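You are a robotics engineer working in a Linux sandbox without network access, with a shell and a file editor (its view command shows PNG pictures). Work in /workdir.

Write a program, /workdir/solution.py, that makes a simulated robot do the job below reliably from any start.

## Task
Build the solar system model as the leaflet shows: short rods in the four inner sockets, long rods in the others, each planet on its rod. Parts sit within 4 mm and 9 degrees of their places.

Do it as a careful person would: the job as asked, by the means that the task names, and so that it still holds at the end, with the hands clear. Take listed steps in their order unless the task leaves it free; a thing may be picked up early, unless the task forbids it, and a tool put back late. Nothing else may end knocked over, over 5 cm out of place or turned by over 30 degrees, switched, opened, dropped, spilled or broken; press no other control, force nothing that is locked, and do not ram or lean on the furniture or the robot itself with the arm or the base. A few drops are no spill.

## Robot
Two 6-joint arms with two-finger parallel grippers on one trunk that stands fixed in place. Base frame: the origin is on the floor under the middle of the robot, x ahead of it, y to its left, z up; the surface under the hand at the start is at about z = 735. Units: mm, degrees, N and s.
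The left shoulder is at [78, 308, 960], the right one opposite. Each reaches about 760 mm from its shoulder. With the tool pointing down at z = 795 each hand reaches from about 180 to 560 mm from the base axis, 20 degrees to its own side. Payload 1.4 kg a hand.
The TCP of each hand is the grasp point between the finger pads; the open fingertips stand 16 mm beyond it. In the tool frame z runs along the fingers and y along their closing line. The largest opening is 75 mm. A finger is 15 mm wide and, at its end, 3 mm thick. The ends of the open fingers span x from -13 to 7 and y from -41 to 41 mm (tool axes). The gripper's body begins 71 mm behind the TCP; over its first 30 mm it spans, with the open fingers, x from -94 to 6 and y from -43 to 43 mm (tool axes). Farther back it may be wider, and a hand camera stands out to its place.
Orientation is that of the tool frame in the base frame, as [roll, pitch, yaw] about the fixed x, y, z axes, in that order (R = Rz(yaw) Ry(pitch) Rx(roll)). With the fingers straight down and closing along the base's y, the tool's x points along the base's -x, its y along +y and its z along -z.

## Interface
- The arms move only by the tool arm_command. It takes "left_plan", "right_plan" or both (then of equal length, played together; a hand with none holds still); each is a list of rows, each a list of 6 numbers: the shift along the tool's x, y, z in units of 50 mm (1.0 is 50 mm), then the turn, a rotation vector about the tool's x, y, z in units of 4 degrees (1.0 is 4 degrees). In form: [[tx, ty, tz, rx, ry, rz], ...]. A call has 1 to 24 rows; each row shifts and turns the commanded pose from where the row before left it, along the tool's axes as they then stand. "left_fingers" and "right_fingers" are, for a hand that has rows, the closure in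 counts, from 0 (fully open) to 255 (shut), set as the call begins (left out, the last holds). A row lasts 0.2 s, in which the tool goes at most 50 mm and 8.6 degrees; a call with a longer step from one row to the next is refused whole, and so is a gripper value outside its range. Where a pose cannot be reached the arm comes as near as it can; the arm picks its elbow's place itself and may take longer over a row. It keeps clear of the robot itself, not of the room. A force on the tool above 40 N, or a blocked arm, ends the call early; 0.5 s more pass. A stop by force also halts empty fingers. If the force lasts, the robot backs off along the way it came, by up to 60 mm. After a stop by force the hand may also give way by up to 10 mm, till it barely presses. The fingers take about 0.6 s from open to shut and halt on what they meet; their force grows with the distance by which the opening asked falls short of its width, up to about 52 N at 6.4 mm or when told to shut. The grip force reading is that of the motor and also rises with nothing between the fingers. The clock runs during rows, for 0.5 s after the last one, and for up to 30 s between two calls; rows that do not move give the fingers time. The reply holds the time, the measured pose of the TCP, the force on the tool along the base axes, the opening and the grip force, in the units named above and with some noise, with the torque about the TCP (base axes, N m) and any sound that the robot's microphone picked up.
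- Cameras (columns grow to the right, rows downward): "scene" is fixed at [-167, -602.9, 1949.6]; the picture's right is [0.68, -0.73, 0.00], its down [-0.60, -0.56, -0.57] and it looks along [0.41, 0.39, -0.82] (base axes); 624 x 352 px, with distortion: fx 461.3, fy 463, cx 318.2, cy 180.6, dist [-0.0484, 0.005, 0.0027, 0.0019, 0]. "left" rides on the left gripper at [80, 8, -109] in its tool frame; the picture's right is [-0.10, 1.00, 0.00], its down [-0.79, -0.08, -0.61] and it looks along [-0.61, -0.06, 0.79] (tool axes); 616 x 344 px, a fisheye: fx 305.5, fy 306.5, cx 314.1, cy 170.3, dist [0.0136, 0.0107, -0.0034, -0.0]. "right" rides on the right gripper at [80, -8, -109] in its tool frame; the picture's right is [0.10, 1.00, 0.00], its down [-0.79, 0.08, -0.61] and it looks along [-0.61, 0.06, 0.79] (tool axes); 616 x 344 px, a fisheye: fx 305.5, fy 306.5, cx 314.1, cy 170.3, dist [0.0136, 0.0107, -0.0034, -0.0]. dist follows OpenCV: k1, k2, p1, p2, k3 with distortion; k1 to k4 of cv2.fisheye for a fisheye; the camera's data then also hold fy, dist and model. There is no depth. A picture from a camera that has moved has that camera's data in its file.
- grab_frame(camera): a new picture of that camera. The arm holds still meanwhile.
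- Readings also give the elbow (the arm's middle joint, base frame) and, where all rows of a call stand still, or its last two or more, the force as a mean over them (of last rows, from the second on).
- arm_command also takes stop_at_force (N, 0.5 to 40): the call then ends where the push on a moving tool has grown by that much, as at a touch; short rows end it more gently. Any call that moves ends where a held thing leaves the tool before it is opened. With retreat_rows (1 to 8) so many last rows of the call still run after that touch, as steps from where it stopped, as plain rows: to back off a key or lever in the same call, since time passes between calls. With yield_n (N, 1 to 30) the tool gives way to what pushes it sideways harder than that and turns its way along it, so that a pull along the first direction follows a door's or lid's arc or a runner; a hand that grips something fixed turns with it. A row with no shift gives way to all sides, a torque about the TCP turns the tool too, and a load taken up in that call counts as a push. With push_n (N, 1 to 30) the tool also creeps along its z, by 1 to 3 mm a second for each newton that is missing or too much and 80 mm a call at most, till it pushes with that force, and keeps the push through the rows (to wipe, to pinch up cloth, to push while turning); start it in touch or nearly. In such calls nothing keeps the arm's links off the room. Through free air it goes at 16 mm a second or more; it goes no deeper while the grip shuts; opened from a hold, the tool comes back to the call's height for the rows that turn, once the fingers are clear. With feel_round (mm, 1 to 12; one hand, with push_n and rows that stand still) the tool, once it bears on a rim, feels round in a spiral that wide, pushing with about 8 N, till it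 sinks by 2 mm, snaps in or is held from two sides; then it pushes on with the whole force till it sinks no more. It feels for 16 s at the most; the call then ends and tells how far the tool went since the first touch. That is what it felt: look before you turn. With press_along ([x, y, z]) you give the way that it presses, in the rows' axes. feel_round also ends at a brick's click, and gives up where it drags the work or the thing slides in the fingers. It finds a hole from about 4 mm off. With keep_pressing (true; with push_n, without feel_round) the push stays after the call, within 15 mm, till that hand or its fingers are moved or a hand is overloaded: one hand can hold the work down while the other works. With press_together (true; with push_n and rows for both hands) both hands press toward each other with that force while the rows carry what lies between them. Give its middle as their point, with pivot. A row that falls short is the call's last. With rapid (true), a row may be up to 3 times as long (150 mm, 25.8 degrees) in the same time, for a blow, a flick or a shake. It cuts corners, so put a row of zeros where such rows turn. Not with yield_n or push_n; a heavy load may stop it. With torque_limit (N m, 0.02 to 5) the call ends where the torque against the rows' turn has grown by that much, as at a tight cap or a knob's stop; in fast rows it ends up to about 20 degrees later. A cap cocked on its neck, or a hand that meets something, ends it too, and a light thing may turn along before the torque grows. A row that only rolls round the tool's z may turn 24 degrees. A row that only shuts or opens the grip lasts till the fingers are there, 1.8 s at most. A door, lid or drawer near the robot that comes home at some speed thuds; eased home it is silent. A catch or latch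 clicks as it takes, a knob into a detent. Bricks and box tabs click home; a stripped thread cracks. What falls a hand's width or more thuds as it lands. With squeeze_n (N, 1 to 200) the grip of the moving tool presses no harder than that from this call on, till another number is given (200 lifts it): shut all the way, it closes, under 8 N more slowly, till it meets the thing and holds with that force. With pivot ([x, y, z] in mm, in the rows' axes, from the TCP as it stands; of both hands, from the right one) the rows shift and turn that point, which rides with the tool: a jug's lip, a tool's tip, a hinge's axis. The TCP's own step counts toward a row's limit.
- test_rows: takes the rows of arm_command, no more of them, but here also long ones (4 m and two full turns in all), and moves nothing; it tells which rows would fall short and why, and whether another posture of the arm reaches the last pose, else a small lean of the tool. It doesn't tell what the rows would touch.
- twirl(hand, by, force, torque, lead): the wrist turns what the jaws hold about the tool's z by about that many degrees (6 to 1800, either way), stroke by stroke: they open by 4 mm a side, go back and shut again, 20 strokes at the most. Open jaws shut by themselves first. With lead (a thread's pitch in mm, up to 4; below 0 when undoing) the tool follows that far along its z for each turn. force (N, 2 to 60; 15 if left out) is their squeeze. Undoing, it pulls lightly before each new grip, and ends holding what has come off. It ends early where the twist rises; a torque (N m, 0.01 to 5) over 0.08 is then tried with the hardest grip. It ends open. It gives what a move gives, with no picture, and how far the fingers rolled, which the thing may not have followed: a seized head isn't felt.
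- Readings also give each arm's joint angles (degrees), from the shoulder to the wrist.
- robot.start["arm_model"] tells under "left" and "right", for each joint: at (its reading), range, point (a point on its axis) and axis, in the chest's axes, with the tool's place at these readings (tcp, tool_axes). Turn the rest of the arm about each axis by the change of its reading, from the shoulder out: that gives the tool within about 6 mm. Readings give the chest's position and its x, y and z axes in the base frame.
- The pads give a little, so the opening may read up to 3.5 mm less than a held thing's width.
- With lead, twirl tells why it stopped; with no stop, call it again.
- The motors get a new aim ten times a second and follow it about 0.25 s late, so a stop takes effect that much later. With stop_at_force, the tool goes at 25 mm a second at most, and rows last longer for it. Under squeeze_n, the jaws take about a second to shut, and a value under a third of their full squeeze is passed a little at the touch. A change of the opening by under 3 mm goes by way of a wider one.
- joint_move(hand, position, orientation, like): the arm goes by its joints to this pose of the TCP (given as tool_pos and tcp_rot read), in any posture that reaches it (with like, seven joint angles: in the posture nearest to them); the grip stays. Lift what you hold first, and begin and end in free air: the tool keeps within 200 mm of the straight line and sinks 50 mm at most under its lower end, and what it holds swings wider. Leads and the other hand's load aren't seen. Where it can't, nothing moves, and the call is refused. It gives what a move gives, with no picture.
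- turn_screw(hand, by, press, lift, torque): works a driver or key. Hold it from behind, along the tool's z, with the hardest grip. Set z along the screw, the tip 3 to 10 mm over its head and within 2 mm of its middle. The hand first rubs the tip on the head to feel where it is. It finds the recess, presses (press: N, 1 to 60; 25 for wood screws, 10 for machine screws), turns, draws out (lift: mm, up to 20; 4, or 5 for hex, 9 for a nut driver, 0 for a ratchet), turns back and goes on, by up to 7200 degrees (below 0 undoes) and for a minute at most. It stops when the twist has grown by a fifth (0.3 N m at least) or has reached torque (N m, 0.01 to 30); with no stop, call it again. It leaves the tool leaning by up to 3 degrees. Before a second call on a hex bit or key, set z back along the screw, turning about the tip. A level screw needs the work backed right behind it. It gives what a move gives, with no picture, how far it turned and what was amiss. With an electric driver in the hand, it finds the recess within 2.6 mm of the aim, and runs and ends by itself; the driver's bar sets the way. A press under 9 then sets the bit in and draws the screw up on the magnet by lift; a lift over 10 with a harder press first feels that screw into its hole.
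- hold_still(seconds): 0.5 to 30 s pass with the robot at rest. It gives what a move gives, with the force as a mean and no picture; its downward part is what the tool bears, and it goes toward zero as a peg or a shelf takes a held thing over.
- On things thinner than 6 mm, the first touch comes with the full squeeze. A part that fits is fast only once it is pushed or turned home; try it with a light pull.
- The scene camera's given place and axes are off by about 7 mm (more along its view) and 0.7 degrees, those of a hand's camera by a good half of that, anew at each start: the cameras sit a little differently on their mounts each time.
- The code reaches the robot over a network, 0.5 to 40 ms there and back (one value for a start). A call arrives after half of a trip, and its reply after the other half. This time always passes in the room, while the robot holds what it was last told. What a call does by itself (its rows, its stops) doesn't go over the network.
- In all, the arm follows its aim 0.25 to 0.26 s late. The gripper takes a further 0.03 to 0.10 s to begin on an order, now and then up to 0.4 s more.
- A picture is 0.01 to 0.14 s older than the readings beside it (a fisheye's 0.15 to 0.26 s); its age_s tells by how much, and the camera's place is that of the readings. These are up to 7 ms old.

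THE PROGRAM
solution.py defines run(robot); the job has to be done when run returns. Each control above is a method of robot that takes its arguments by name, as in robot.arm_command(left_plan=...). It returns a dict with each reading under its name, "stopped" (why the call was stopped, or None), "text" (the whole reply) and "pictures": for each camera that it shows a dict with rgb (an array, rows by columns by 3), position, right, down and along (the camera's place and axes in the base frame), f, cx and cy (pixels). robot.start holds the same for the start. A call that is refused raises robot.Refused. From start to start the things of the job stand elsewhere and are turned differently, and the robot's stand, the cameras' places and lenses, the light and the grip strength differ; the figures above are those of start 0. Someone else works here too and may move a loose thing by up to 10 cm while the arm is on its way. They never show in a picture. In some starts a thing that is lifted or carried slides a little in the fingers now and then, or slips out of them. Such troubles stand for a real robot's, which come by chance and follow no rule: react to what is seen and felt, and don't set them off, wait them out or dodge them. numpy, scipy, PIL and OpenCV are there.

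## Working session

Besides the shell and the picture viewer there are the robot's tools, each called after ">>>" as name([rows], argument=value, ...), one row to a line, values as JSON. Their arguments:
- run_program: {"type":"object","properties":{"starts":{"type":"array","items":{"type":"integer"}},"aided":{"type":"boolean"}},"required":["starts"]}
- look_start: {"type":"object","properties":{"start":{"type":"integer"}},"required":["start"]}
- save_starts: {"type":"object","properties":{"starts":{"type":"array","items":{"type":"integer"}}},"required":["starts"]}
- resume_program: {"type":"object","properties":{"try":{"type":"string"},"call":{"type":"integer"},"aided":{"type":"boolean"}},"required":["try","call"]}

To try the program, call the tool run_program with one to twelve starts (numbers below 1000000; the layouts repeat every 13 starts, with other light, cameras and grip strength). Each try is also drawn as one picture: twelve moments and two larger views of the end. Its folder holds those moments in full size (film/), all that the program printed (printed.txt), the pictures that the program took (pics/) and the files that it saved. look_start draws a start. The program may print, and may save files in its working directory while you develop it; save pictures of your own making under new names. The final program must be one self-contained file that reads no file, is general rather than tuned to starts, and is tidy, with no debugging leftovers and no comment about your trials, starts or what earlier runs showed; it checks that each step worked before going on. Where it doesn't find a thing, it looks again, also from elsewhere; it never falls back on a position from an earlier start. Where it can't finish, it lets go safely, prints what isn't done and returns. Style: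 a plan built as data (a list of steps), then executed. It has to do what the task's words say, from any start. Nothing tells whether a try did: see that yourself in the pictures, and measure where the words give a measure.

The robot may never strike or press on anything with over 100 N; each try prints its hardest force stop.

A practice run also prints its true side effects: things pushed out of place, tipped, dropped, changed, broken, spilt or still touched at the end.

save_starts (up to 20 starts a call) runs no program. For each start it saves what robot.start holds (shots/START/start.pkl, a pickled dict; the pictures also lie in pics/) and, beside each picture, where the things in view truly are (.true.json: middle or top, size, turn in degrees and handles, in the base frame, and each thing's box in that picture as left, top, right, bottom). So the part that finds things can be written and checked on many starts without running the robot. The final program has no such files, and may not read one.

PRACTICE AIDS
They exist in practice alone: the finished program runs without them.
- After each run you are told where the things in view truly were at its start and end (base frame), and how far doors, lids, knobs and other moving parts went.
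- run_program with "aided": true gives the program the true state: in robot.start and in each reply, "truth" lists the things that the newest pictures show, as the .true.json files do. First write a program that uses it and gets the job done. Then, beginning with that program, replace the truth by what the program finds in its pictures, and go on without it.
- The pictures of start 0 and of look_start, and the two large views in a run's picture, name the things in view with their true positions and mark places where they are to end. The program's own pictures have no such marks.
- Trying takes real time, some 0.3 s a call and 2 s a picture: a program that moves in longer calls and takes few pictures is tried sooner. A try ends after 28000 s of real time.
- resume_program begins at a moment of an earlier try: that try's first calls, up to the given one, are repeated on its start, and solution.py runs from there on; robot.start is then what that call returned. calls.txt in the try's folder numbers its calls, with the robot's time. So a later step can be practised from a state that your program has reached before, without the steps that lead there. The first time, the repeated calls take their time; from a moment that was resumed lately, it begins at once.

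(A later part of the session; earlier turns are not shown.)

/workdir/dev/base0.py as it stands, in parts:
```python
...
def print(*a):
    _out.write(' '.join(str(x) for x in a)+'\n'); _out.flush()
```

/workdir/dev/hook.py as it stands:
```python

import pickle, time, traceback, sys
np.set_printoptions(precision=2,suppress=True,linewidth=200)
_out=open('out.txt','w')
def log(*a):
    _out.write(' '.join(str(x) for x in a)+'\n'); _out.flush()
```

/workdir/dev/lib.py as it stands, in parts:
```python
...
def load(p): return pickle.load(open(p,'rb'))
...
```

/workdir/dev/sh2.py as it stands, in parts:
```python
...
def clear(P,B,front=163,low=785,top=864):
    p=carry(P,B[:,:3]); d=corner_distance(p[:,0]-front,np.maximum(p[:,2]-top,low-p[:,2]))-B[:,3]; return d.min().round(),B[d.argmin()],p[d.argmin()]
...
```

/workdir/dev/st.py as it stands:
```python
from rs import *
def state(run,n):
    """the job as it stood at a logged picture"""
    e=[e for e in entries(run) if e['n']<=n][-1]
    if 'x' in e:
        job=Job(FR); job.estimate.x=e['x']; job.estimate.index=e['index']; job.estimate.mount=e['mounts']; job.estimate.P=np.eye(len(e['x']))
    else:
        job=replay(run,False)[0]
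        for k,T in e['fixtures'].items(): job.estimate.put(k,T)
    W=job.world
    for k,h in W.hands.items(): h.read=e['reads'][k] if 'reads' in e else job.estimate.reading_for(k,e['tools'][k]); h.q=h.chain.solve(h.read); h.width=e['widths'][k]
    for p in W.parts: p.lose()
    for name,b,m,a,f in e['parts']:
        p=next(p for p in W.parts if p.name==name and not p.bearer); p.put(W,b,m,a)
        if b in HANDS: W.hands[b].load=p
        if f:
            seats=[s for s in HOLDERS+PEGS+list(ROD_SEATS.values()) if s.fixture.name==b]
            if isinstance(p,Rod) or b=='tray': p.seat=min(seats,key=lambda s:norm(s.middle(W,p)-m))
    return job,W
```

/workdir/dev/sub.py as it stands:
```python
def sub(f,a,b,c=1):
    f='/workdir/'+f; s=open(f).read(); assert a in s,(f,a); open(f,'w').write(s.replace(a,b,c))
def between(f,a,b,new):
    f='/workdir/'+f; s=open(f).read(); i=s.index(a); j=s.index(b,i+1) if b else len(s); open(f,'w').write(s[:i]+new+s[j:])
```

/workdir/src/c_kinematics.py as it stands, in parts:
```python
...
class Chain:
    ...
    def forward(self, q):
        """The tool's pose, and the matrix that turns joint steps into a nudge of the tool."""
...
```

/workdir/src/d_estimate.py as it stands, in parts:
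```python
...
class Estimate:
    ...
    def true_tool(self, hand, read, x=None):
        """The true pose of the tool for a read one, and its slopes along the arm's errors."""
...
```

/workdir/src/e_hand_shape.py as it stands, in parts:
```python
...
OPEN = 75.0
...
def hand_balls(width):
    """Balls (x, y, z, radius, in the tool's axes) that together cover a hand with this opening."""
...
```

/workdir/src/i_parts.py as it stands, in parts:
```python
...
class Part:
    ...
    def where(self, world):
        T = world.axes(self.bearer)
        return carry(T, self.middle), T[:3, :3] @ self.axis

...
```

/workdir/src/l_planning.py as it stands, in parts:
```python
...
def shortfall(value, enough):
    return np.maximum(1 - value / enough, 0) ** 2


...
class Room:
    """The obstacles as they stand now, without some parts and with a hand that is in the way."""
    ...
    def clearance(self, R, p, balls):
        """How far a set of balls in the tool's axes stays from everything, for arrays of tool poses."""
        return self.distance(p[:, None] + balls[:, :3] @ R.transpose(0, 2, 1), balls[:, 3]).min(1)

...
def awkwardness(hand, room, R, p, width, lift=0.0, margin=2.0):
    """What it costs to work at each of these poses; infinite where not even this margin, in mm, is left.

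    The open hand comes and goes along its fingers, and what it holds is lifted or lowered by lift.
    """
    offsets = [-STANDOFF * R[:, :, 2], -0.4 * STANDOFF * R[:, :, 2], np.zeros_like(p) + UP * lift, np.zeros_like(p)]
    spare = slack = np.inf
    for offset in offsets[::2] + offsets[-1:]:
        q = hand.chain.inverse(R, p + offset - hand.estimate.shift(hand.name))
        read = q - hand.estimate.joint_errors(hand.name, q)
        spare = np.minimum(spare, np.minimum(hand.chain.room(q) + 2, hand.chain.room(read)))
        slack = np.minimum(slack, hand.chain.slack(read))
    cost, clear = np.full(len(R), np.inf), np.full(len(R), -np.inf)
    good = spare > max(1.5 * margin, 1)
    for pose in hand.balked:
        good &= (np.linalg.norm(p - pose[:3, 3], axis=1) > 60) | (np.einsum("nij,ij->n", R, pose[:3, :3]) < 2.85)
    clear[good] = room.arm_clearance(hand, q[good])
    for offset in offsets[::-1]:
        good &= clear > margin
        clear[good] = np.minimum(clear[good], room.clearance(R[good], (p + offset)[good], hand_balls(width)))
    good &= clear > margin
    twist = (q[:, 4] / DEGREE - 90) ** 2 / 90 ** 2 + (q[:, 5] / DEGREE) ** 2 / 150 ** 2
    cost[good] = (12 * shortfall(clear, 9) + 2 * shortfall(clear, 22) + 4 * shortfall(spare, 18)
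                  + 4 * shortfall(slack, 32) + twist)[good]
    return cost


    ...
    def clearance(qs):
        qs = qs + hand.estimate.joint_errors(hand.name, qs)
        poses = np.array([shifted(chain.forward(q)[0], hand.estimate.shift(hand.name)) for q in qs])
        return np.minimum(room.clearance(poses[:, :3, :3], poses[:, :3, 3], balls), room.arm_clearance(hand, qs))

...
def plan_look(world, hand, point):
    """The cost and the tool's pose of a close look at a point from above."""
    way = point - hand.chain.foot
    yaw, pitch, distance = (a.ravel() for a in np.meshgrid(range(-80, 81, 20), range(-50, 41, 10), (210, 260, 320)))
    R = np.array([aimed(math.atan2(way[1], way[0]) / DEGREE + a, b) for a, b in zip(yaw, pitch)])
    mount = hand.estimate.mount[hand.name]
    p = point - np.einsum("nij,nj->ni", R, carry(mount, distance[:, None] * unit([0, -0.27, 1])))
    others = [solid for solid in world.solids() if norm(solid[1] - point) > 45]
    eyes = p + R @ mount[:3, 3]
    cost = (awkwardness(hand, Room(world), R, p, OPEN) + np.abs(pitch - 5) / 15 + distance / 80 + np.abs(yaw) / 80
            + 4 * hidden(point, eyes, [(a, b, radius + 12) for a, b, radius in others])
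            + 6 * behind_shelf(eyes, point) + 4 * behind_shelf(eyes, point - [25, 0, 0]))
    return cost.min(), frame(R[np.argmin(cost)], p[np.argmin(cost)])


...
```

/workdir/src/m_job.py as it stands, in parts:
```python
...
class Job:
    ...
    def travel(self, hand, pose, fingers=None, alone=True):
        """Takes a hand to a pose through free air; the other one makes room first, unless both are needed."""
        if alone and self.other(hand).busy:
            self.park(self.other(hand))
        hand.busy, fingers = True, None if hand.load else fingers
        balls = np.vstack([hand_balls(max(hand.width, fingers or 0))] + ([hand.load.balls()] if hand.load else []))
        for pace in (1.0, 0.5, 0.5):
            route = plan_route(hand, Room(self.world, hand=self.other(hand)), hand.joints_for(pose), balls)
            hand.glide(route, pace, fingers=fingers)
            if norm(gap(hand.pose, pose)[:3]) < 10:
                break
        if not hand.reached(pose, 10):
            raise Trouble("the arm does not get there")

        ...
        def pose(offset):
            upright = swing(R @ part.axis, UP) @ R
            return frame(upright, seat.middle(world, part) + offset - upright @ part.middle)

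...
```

```bash
cd /workdir; awk '/===== Saturn on its rod/{f=1} f' runs/026_start86/out.txt | sed 's/  */ /g' | cut -c1-200 | head -60
```

```text
 367 630 ===== Saturn on its rod
 369 635 check Saturn 6 1.07 moved [ 0.2 -0.3 -0.3] tilt 1 true [542.0, -334.0, 754.0] tilt 0
 369 635 check Saturn 3 1.07 moved [ 0. 0. -0.3] tilt 1 true [542.0, -334.0, 754.0] tilt 0
 369 635 PICK Saturn right cost 0.8 open 74.0 pitch 30 [ 539. -333. 754.] table
 371 638 check Saturn 5 1.02 moved [ 0.2 -0.4 0. ] tilt 1 true [542.0, -334.0, 754.0] tilt 0
 373 642 closed in [0. 0.3 0.7]
 379 651 watch [-1.7 0. 2.8] [-0.49 -0. -0.87] w 56.3 fit 113/120 m0.83 [-0.3 0.1 0.4] true [508.0, 37.0, 884.0] tilt 1
 383 657 press from [-0. 0. 15.] strokes 2 pitch 30
 387 663 press ended -0.5 miss [ 3.3 0.6 -0.5] steps [[4.5, 4.6], [4.6, 4.8], [5.0, 5.4], [5.0, 0.7]] F [1.6 1.4 3.2]
 387 663 release at [509. 44. 855.] tilt 1
 390 667 check Saturn 1.5 0.98 moved [ 0.4 -0.2 -0.2] tilt 0 
 390 667 SEAT True
 390 667 ===== Uranus on its rod
 .. 393 heard: thud, thud
 393 676 TROUBLE in travel the arm does not get there
 393 676 RECOVER 
 394 679 travel right [ 239. -121. 829.] err [-4.62 -6.72 2.68]
 396 680 SECOND LOOK
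 397 680 TROUBLE in look something is not where it was
 397 680 RECOVER 
 397 680 SWEEP 
 414 710 LOCATE tray
 414 710 LOCATE base
 416 716 check Uranus 6 0.13 moved [-0.7 -5. 0.5] tilt 0 true [602.0, -1347.0, 18.0] tilt 84
 416 716 FIND Uranus
 416 716 SWEEP 
 434 752 SWEEP 
 452 786 SWEEP 
 470 821 TROUBLE in find the Uranus is not to be found
 470 821 RECOVER 
 470 821 FIND Uranus
 470 821 SWEEP 
 488 857 SWEEP 
 506 891 SWEEP 
 524 926 TROUBLE in find the Uranus is not to be found
 524 926 RECOVER 
 524 926 FIND Uranus
 524 926 SWEEP 
 542 961 SWEEP 
 560 996 SWEEP 
 578 1031 TROUBLE in find the Uranus is not to be found
 578 1031 LET_GO 
 578 1031 ===== Neptune on its rod
 581 1040 check Neptune 6 0.96 moved [-1.8 0.9 -1.8] tilt 0 
 581 1040 check Neptune 3 0.96 moved [-0. -0. -1.7] tilt 0 
 581 1040 PICK Neptune right cost 1.3 open 52.0 pitch 23 [ 600. -197. 752.] table
 583 1046 check Neptune 5 1.08 moved [ 0.2 -2. -0.8] tilt 0 
 584 1049 line err [-3.85 -1.33 -4.32] F [-4. -1.3 1. ]
 585 1051 line err [6.34 3.11 4.82] F [3.3 2.2 0.4]
 586 1052 closed in [-1.3 -0.9 -0.7]
 593 1064 watch [1.4 0.1 3.3] [ 0.38 0. -0.92] w 33.8 fit 37/42 m0.79 [-0.4 0.1 0.4] 
 599 1074 press from [-0.3 -0.2 14.2] strokes 3 pitch 22
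 604 1081 press ended -1.2 miss [-0.9 -0.6 -1.2] steps [[4.5, 4.8], [4.8, 4.7], [5.0, 4.6], [4.3, 1.3], [1.3, 0.1]] F [ 0.1 -0.3 4.3]
 604 1081 release at [ 228. -139. 852.] tilt 0
 607 1085 check Neptune 1.5 1.04 moved [ 0.1 0.1 -0.8] tilt 0 
 607 1085 SEAT True
 607 1085 REVIEW 
 613 1102 check Mercury 2.5 None moved [0. 0. 0.] tilt 0 true [326.0, 9.0, 813.0] tilt 0
 613 1102 check Mercury 2.5 None moved [0. 0. 0.] tilt 0 true [326.0, 9.0, 813.0] tilt 0
 613 1102 check Venus 2.5 1.01 moved [0. 0.3 0.1] tilt 0 true [255.0, -74.0, 817.0] tilt 0
```

View /workdir/runs/026_start86/film.png

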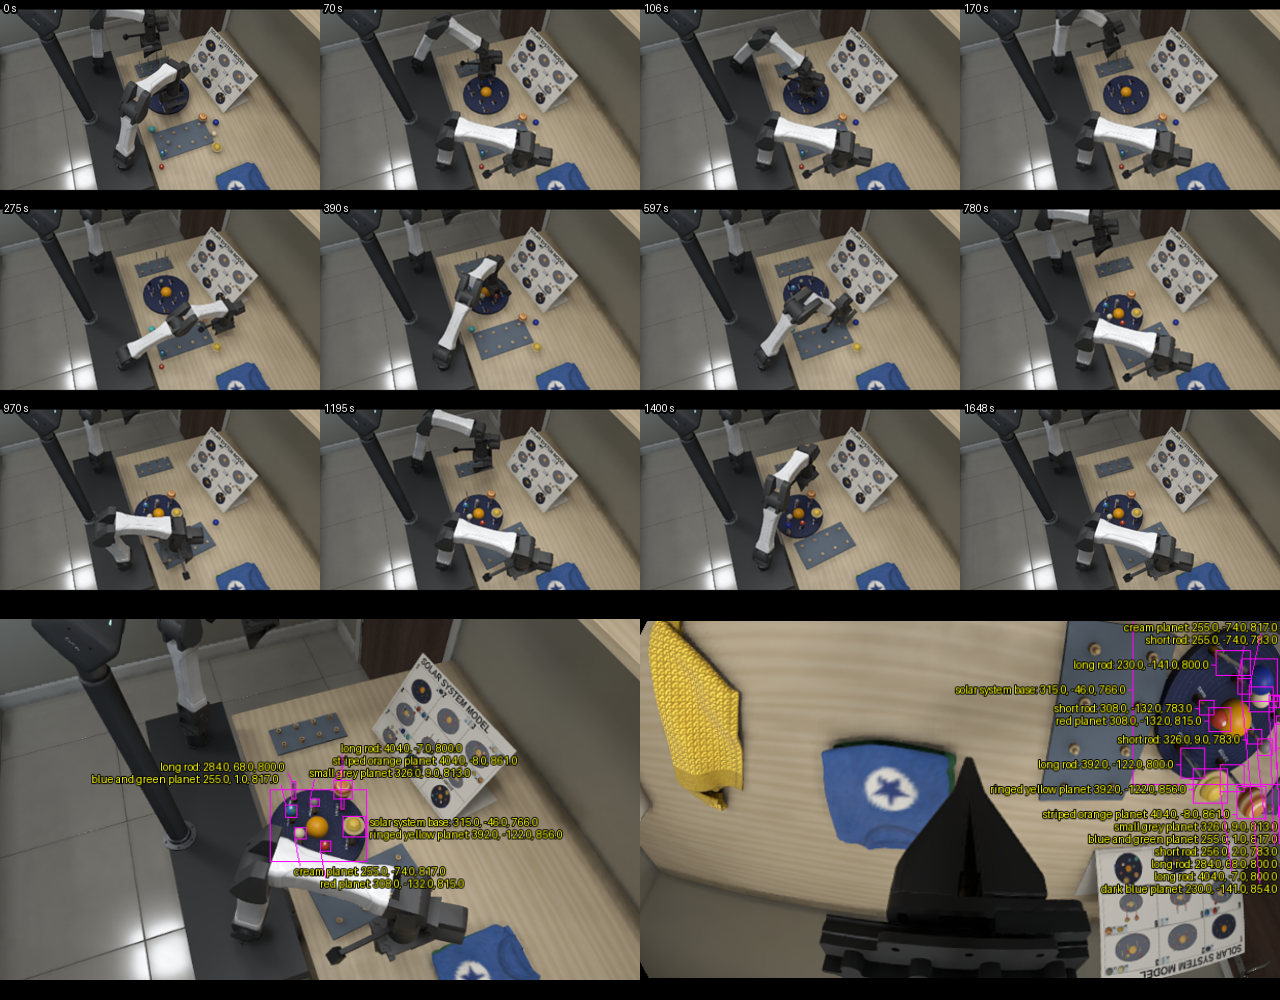

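```bash
cd /workdir/dev; sed -n 389,396p ../runs/026_start86/calls.txt | cut -c1-250; cat > u9.py <<'EOF'
from st import *
run='026_start86'; job,W=state(run,390); h=job.hands['right']; M=load(f'/workdir/runs/{run}/log.pkl')['moves']
room=Room(W,hand=job.hands['left']); print(h.width,h.pose[:3,3])
print([(p.name,p.where(W)[0].round(0).tolist()) for p in W.parts if p.bearer=='base'])
for n,hn,path,q,fn,st in M:
    if 389<n<395:
        print(n,hn,fn,'end read',h.chain.forward(q)[0][:3,3],np.degrees(q))
        for c in path:
            T=job.estimate.true_tool('right',h.chain.forward(c.astype(float))[0])[0]
            print('  ',T[:3,3].round(0),np.degrees(c).round(0),'clear',room.clearance(T[None,:3,:3],T[None,:3,3],hand_balls(75)).round(0),room.clearance(T[None,:3,:3],T[None,:3,3],hand_balls(0)).round(0))
print(np.degrees(h.chain.limits).T)
EOF
python3 u9.py
```

```text
389 667.0 s arm_command
390 667.0 s grab_frame
391 671.1 s arm_command
392 673.7 s arm_command
393 675.7 s arm_command
394 679.0 s arm_command
395 679.1 s grab_frame
396 680.2 s arm_command
70.2 [490.3   29.18 896.34]
[('short rod', [362.0, 32.0, 783.0]), ('short rod', [395.0, 137.0, 783.0]), ('short rod', [332.0, 102.0, 783.0]), ('short rod', [434.0, -0.0, 783.0]), ('long rod', [507.0, 42.0, 800.0]), ('long rod', [332.0, 174.0, 800.0]), ('long rod', [473.0, 153.0, 800.0]), ('long rod', [366.0, -39.0, 800.0]), ('Mercury', [395.0, 137.0, 812.0]), ('Venus', [362.0, 32.0, 816.0]), ('Earth', [332.0, 102.0, 816.0]), ('Mars', [434.0, -0.0, 814.0]), ('Jupiter', [473.0, 153.0, 861.0]), ('Saturn', [507.0, 42.0, 856.0])]
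391 right follow end read [290.03 -65.4  851.34] [ 44.36  13.   120.07  29.72  88.4    2.93]
   [479.  28. 900.] [37. 39. 72. 35. 87.  0.] clear [28.] [18.]
   [460.  19. 892.] [38. 37. 76. 35. 87.  1.] clear [29.] [26.]
   [432.   6. 882.] [39. 34. 83. 36. 87.  1.] clear [30.] [30.]
   [404.  -9. 873.] [40. 31. 89. 36. 87.  1.] clear [29.] [30.]
   [375. -25. 864.] [41. 28. 95. 37. 88.  2.] clear [26.] [10.]
   [349. -42. 856.] [ 42.  25. 101.  37.  88.   2.] clear [24.] [4.]
   [323. -59. 849.] [ 42.  23. 107.  37.  88.   2.] clear [30.] [25.]
   [297. -77. 842.] [ 43.  20. 113.  38.  88.   3.] clear [30.] [30.]
   [271. -97. 836.] [ 44.  17. 118.  38.  88.   3.] clear [30.] [30.]
   [ 253. -111.  833.] [ 44.  15. 122.  38.  88.   3.] clear [29.] [30.]
   [ 248. -115.  832.] [ 45.  15. 123.  39.  88.   3.] clear [26.] [30.]
   [ 248. -115.  832.] [ 45.  15. 123.  39.  88.   3.] clear [26.] [30.]
   [ 248. -115.  832.] [ 45.  15. 123.  39.  88.   3.] clear [26.] [30.]
392 right follow end read [ 228.74 -125.31  816.78] [ 43.73  16.99 125.32  39.56  87.41   2.73]
   [ 243. -120.  826.] [ 45.  16. 124.  39.  88.   3.] clear [24.] [30.]
   [ 237. -125.  824.] [ 44.  16. 124.  40.  88.   3.] clear [21.] [30.]
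   [ 230. -133.  823.] [ 44.  17. 125.  41.  88.   3.] clear [18.] [30.]
   [ 223. -140.  823.] [ 44.  17. 125.  43.  88.   3.] clear [15.] [29.]
   [ 215. -148.  823.] [ 44.  17. 126.  44.  87.   3.] clear [11.] [25.]
   [ 208. -155.  823.] [ 44.  18. 127.  46.  87.   3.] clear [8.] [22.]
   [ 203. -160.  823.] [ 44.  18. 127.  47.  87.   3.] clear [5.] [19.]
   [ 201. -162.  823.] [ 44.  18. 127.  47.  87.   3.] clear [4.] [18.]
   [ 201. -162.  823.] [ 44.  18. 127.  47.  87.   3.] clear [4.] [18.]
   [ 201. -162.  823.] [ 44.  18. 127.  47.  87.   3.] clear [4.] [18.]
393 right follow end read [ 230.53 -125.91  825.69] [ 44.3   16.93 123.12  42.99  88.85   2.8 ]
   [ 213. -152.  828.] [ 44.  17. 126.  46.  88.   3.] clear [10.] [24.]
   [ 217. -147.  830.] [ 45.  17. 125.  46.  88.   3.] clear [12.] [26.]
   [ 223. -140.  832.] [ 45.  16. 124.  46.  89.   3.] clear [15.] [29.]
   [ 228. -136.  834.] [ 45.  16. 123.  45.  89.   3.] clear [18.] [30.]
   [ 229. -135.  835.] [ 45.  16. 123.  45.  89.   3.] clear [18.] [30.]
   [ 229. -135.  835.] [ 45.  16. 123.  45.  89.   3.] clear [18.] [30.]
   [ 229. -135.  835.] [ 45.  16. 123.  45.  89.   3.] clear [18.] [30.]
394 right follow end read [ 231.34 -120.53  833.1 ] [ 43.75   4.2  134.93  30.59  91.82  21.99]
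   [ 225. -139.  833.] [ 45.  15. 124.  45.  89.   4.] clear [16.] [30.]
   [ 227. -138.  833.] [ 44.  13. 126.  42.  89.   7.] clear [17.] [30.]
   [ 227. -136.  832.] [ 44.  11. 129.  39.  90.  11.] clear [18.] [30.]
   [ 228. -134.  833.] [ 44.   8. 131.  37.  91.  15.] clear [19.] [30.]
   [ 229. -132.  833.] [ 44.   6. 134.  34.  91.  19.] clear [20.] [30.]
   [ 230. -130.  833.] [ 44.   4. 135.  32.  91.  22.] clear [21.] [30.]
   [ 230. -129.  833.] [ 44.   3. 136.  31.  92.  23.] clear [22.] [30.]
   [ 230. -129.  833.] [ 44.   3. 136.  31.  92.  23.] clear [22.] [30.]
   [ 230. -129.  833.] [ 44.   3. 136.  31.  92.  23.] clear [22.] [30.]
[[-148.    -88.     21.76  -88.      2.   -118.  ]
 [ 173.    118.    175.     88.    178.    118.  ]]
```

```bash
cd /workdir/dev; cat > /tmp/e1.py <<'EOF'
import sys; sys.path.insert(0,'/workdir/dev')
from sub import *
open('/workdir/src/e_hand_shape.py','a').write('''

def swept_balls(width):
    """Balls that cover a hand whose fingers may stand anywhere between shut and this opening."""
    return np.unique(np.vstack([hand_balls(share * width) for share in (0, 0.5, 1)]), axis=0)
''')
sub('src/m_job.py','''np.vstack([hand_balls(max(hand.width, fingers or 0))]''','''np.vstack([swept_balls(max(hand.width, fingers or 0))]''')
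sub('src/l_planning.py','''    for offset in offsets[::-1]:
        good &= clear > margin
        clear[good] = np.minimum(clear[good], room.clearance(R[good], (p + offset)[good], hand_balls(width)))
''','''    for offset, shape in zip(offsets[::-1], (hand_balls, hand_balls, hand_balls, swept_balls)):
        good &= clear > margin
        clear[good] = np.minimum(clear[good], room.clearance(R[good], (p + offset)[good], shape(width)))
''')
sub('src/l_planning.py','''    cost = (awkwardness(hand, Room(world), R, p, OPEN) + np.abs(pitch - 5) / 15 + distance / 80 + np.abs(yaw) / 80
''','''    room = Room(world)
    cost = (awkwardness(hand, room, R, p, OPEN) + 12 * shortfall(room.clearance(R, p, swept_balls(OPEN)), 22)
            + np.abs(pitch - 5) / 15 + distance / 80 + np.abs(yaw) / 80
''')
EOF
python3 /tmp/e1.py; cd ..; awk '/===== a short rod in the socket of Mars/{f=1} /===== Mercury on/{if(f)exit} f' runs/026_start82/out.txt | sed 's/  */ /g' | cut -c1-170; for d in runs/026_start*; do echo "== $d: presses $(grep -c 'press ended' $d/out.txt) setdowns $(grep -c SETDOWN $d/out.txt) inspects $(grep -c INSPECT $d/out.txt)"; grep "TROUBLE\|SECOND\|FIND\|!!\| \.\. \|SEAT False\|LOCATE" $d/out.txt | grep -v "^  1[6-9]\|FIND Uranus\|Uranus is not to be" | cut -c1-150; done
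```

```text
 181 300 ===== a short rod in the socket of Mars
 181 300 PICK short rod left cost 1.5 open 24.0 pitch 38 [397. 293. 773.] rack
 185 309 closed in [ 0.9 -1.1 0.7]
 190 318 watch [ 7.1 0. 15.4] [-0.61 0. -0.79] w 6.6 true [515.0, -84.0, 825.0] tilt 1
 200 334 press from [-0.5 -0.5 19.5] strokes 5 pitch 38
 203 338 press ended 13.2 miss [ 0.4 0.1 13.2] steps [[4.5, 4.0], [4.0, 2.0], [2.0, 0.3]] F [-0.1 1.1 4.2]
 205 340 watch [ 7.1 0. 15.4] [-0.61 0. -0.79] w 6.6 true [516.0, -82.0, 823.0] tilt 0
 213 353 press from [-0.3 -0.5 21.2] strokes 4 pitch 37
 216 358 press ended 13.4 miss [ 0.2 0.8 13.4] steps [[4.5, 5.8], [5.0, 1.8], [2.6, 0.3]] F [ 2.4 -1.7 4.2]
 217 360 line err [-0.43 0.54 -3.1 ] F [ 0.4 0.2 -2.1]
 218 360 watch [ 7.1 0. 15.4] [-0.61 0. -0.79] w 6.6 true [515.0, -81.0, 822.0] tilt 0
 224 370 press from [-1.9 -0.5 21.9] strokes 3 pitch 37
 227 374 press ended 13.0 miss [-0.1 0.3 13.1] steps [[4.5, 4.1], [4.1, 4.3], [4.3, 0.5]] F [ 1.2 -0.3 2.6]
 229 376 watch [ 7.1 0. 15.4] [-0.61 0. -0.79] w 6.6 true [515.0, -82.0, 824.0] tilt 0
 241 396 press from [-2.9 -0.4 17.7] strokes 6 pitch 37
 244 400 press ended 13.6 miss [ 0.1 0.5 13.6] steps [[4.5, 2.7], [2.7, 1.3], [1.3, 0.1]] F [-0.9 1.5 1.8]
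 246 403 watch [ 7.1 0. 15.4] [-0.61 0. -0.79] w 6.6 true [515.0, -82.0, 824.0] tilt 0
 258 422 press from [-2.8 -0.1 22.5] strokes 6 pitch 38
 261 427 press ended 12.6 miss [-0.1 0.5 12.7] steps [[4.5, 5.8], [5.0, 3.3], [4.1, 0.8]] F [-0.4 -0.2 1.5]
 263 429 watch [ 7.1 0. 15.4] [-0.61 0. -0.79] w 6.6 true [515.0, -82.0, 823.0] tilt 0
 273 445 press from [ 2.2 -0.8 22.1] strokes 5 pitch 38
 276 450 press ended 14.7 miss [ 1.4 0.1 14.7] steps [[4.5, 7.6], [5.0, -0.3], [2.3, 0.1]] F [ 0.2 -0.4 3.8]
 278 452 watch [ 7.1 0. 15.4] [-0.61 0. -0.79] w 6.6 true [516.0, -82.0, 824.0] tilt 0
 288 468 press from [-1.1 1.1 21.7] strokes 5 pitch 37
 291 473 press ended 12.7 miss [-0.1 1.6 12.8] steps [[4.5, 4.1], [4.1, 4.6], [4.6, 0.3]] F [-1.4 0.9 3.7]
 293 475 watch [ 7.1 0. 15.4] [-0.61 0. -0.79] w 6.6 true [516.0, -81.0, 824.0] tilt 0
 301 488 press from [ 0. -1.5 20. ] strokes 4 pitch 38
 304 492 press ended 13.9 miss [ 0.4 -0.2 13.9] steps [[4.5, 2.8], [2.8, 3.1], [3.1, 0.3]] F [ 1. -0.6 3.6]
 306 495 watch [ 7.1 0. 15.4] [-0.61 0. -0.79] w 6.6 true [515.0, -82.0, 824.0] tilt 0
 308 498 press from [-4. -0.3 22.2] strokes 1 pitch 38
 312 504 press ended 12.9 miss [-0.5 0.7 13. ] steps [[4.5, 4.3], [4.3, 2.5], [2.5, 2.1], [2.1, 0.4]] F [ 0.8 -0.6 2.1]
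 314 506 watch [ 7.1 0. 15.4] [-0.61 0. -0.79] w 6.6 true [515.0, -81.0, 824.0] tilt 1
 318 513 press from [ 3.9 -0. 23.4] strokes 2 pitch 38
 321 517 press ended 15.0 miss [ 8. -0.1 15.1] steps [[4.5, 5.5], [5.0, 2.6], [3.0, 0.4]] F [ 0.6 -1.4 2.2]
 322 520 SEAT False
 322 520 RECOVER 
 326 525 watch [ 7.1 0. 15.4] [-0.61 0. -0.79] w 6.6 true [516.0, -83.0, 826.0] tilt 0
 332 535 press from [-1.1 -0.6 17.9] strokes 3 pitch 37
 334 538 press ended 13.5 miss [-0.3 0.3 13.6] steps [[4.5, 3.9], [3.9, 0.5]] F [-0.4 1.1 2.6]
 336 540 watch [ 7.1 0. 15.4] [-0.61 0. -0.79] w 6.6 true [515.0, -81.0, 823.0] tilt 0
 340 546 press from [-0.4 -0.5 18.6] strokes 2 pitch 38
 342 550 press ended 12.9 miss [-0. 0.7 12.9] steps [[4.5, 5.3], [5.0, 0.4]] F [ 1.9 -1.5 3.1]
 344 552 watch [ 7.1 0. 15.4] [-0.61 0. -0.79] w 6.6 true [515.0, -82.0, 824.0] tilt 0
 348 559 press from [-2.3 0.2 19.2] strokes 2 pitch 38
 354 567 press ended -0.0 miss [0.2 1.5 0. ] steps [[4.5, 4.5], [4.5, 3.0], [3.0, 3.7], [5.0, 4.8], [5.0, 3.2], [1.6, 0.1]] F [0.6 0.1 4.5]
 357 571 check short rod 1.5 0.51 moved [ 0. -0.1 -0.4] tilt 0 
 357 571 SEAT True
== runs/026_start79: presses 37 setdowns 10 inspects 5
 283    480  SEAT False
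 330    590  FIND Mars
 371    652  SEAT False
== runs/026_start80: presses 18 setdowns 2 inspects 0
== runs/026_start81: presses 35 setdowns 11 inspects 8
 135    233   TROUBLE in pick the Venus is not where it was
 135    233  FIND Venus
 501    870  SEAT False
 601   1071  SEAT False
== runs/026_start82: presses 53 setdowns 3 inspects 2
 322    520  SEAT False
 426    685  SEAT False
== runs/026_start83: presses 18 setdowns 0 inspects 0
 388    640   TROUBLE in pick the Uranus is not where it was
== runs/026_start84: presses 21 setdowns 2 inspects 2
 416    730  SEAT False
== runs/026_start85: presses 27 setdowns 4 inspects 5
 223    383  SEAT False
 590   1053  SEAT False
== runs/026_start86: presses 18 setdowns 0 inspects 0
 213    384     SECOND LOOK
   .. 393 heard: thud, thud
 393    676   TROUBLE in travel the arm does not get there
 396    680   SECOND LOOK
 397    680   TROUBLE in look something is not where it was
 414    710   LOCATE tray
 414    710   LOCATE base
== runs/026_start87: presses 17 setdowns 0 inspects 0
== runs/026_start88: presses 17 setdowns 0 inspects 0
== runs/026_start89: presses 27 setdowns 3 inspects 2
 197    332   TROUBLE in pick the Earth is not where it was
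 197    332  FIND Earth
 264    448  SEAT False
== runs/026_start90: presses 25 setdowns 3 inspects 2
 415    714  SEAT False
```

```bash
cd /workdir; ls; wc -l src/*; ls dev; cat dev/build.sh; diff -r src src_bak3
```

```text
dev
mont.py
pics
runs
shots
solution.py
src
src_bak1
src_bak2
src_bak3
start0
tt.py
v
   140 src/a_geometry.py
   169 src/b_edges.py
   107 src/c_kinematics.py
   120 src/d_estimate.py
    60 src/e_hand_shape.py
   197 src/f_things.py
   118 src/g_world.py
   197 src/h_hand.py
   154 src/i_parts.py
   321 src/j_finding.py
   287 src/l_planning.py
   457 src/m_job.py
    36 src/z_main.py
  2363 total
base0.py
build.sh
c1.py
common.py
d1.py
d2.py
d3.py
ex.sh
f1.py
f2.py
fine.pkl
g1.py
g2.py
h1.py
h2.py
h3.py
hook.py
j1.py
j2.py
j3.py
k1.py
keep.pkl
lay.py
layouts.pkl
lg.py
lg2.py
lg3.py
lib.py
m1.py
m2.py
m3.py
m4.py
m5.py
m6.py
mounts.pkl
o1.py
o2.py
o3.pkl
o3.py
off.py
ov.py
p10.py
p11.py
p12.py
p13.py
p14.py
p2.py
p3.py
p4.py
p5.py
p6.py
p7.py
p8.py
p9.py
poses.pkl
posts.pkl
q1.py
q10.py
q11.py
q12.py
q13.py
q2.py
q3.py
q4.py
q5.py
q6.py
q7.py
q8.py
q9.py
r1.py
r2.py
r3.py
rs.py
rs2.py
rs3.py
rs4.py
s1.py
s2.py
s3.py
s4.py
sh1.py
sh2.py
spy.py
st.py
st1.py
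st2.py
sub.py
surveys.pkl
t1.py
t2.py
t3.py
t4.py
t5.py
t6.py
t7.py
truths.pkl
u1.py
u2.pkl
u2.py
u3.py
u4.py
u5.py
u6.pkl
u6.py
u7.py
u8.py
u9.py
v1.py
v2.py
v3.py
v4.py
v5.py
w1.py
w2.py
w3.py
w4.py
w5.py
w6.py
#!/bin/bash
# usage: build.sh probe.py  -> library + dev helpers + probe ; no argument -> the final program
cd /workdir
if [ -z "$1" ]; then cat src/[a-z]_*.py > solution.py; else cat src/[a-z]_*.py dev/hook.py "$@" > solution.py; fi
python3 -c "import ast;ast.parse(open('/workdir/solution.py').read())" && wc -l solution.py
diff -r src/e_hand_shape.py src_bak3/e_hand_shape.py
56,60d55
< 
< 
< def swept_balls(width):
<     """Balls that cover a hand whose fingers may stand anywhere between shut and this opening."""
<     return np.unique(np.vstack([hand_balls(share * width) for share in (0, 0.5, 1)]), axis=0)
diff -r src/l_planning.py src_bak3/l_planning.py
88c88
<     for offset, shape in zip(offsets[::-1], (hand_balls, hand_balls, hand_balls, swept_balls)):
---
>     for offset in offsets[::-1]:
90c90
<         clear[good] = np.minimum(clear[good], room.clearance(R[good], (p + offset)[good], shape(width)))
---
>         clear[good] = np.minimum(clear[good], room.clearance(R[good], (p + offset)[good], hand_balls(width)))
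150,152c150
<     room = Room(world)
<     cost = (awkwardness(hand, room, R, p, OPEN) + 12 * shortfall(room.clearance(R, p, swept_balls(OPEN)), 22)
<             + np.abs(pitch - 5) / 15 + distance / 80 + np.abs(yaw) / 80
---
>     cost = (awkwardness(hand, Room(world), R, p, OPEN) + np.abs(pitch - 5) / 15 + distance / 80 + np.abs(yaw) / 80
diff -r src/m_job.py src_bak3/m_job.py
35c35
<         balls = np.vstack([swept_balls(max(hand.width, fingers or 0))] + ([hand.load.balls()] if hand.load else []))
---
>         balls = np.vstack([hand_balls(max(hand.width, fingers or 0))] + ([hand.load.balls()] if hand.load else []))
```

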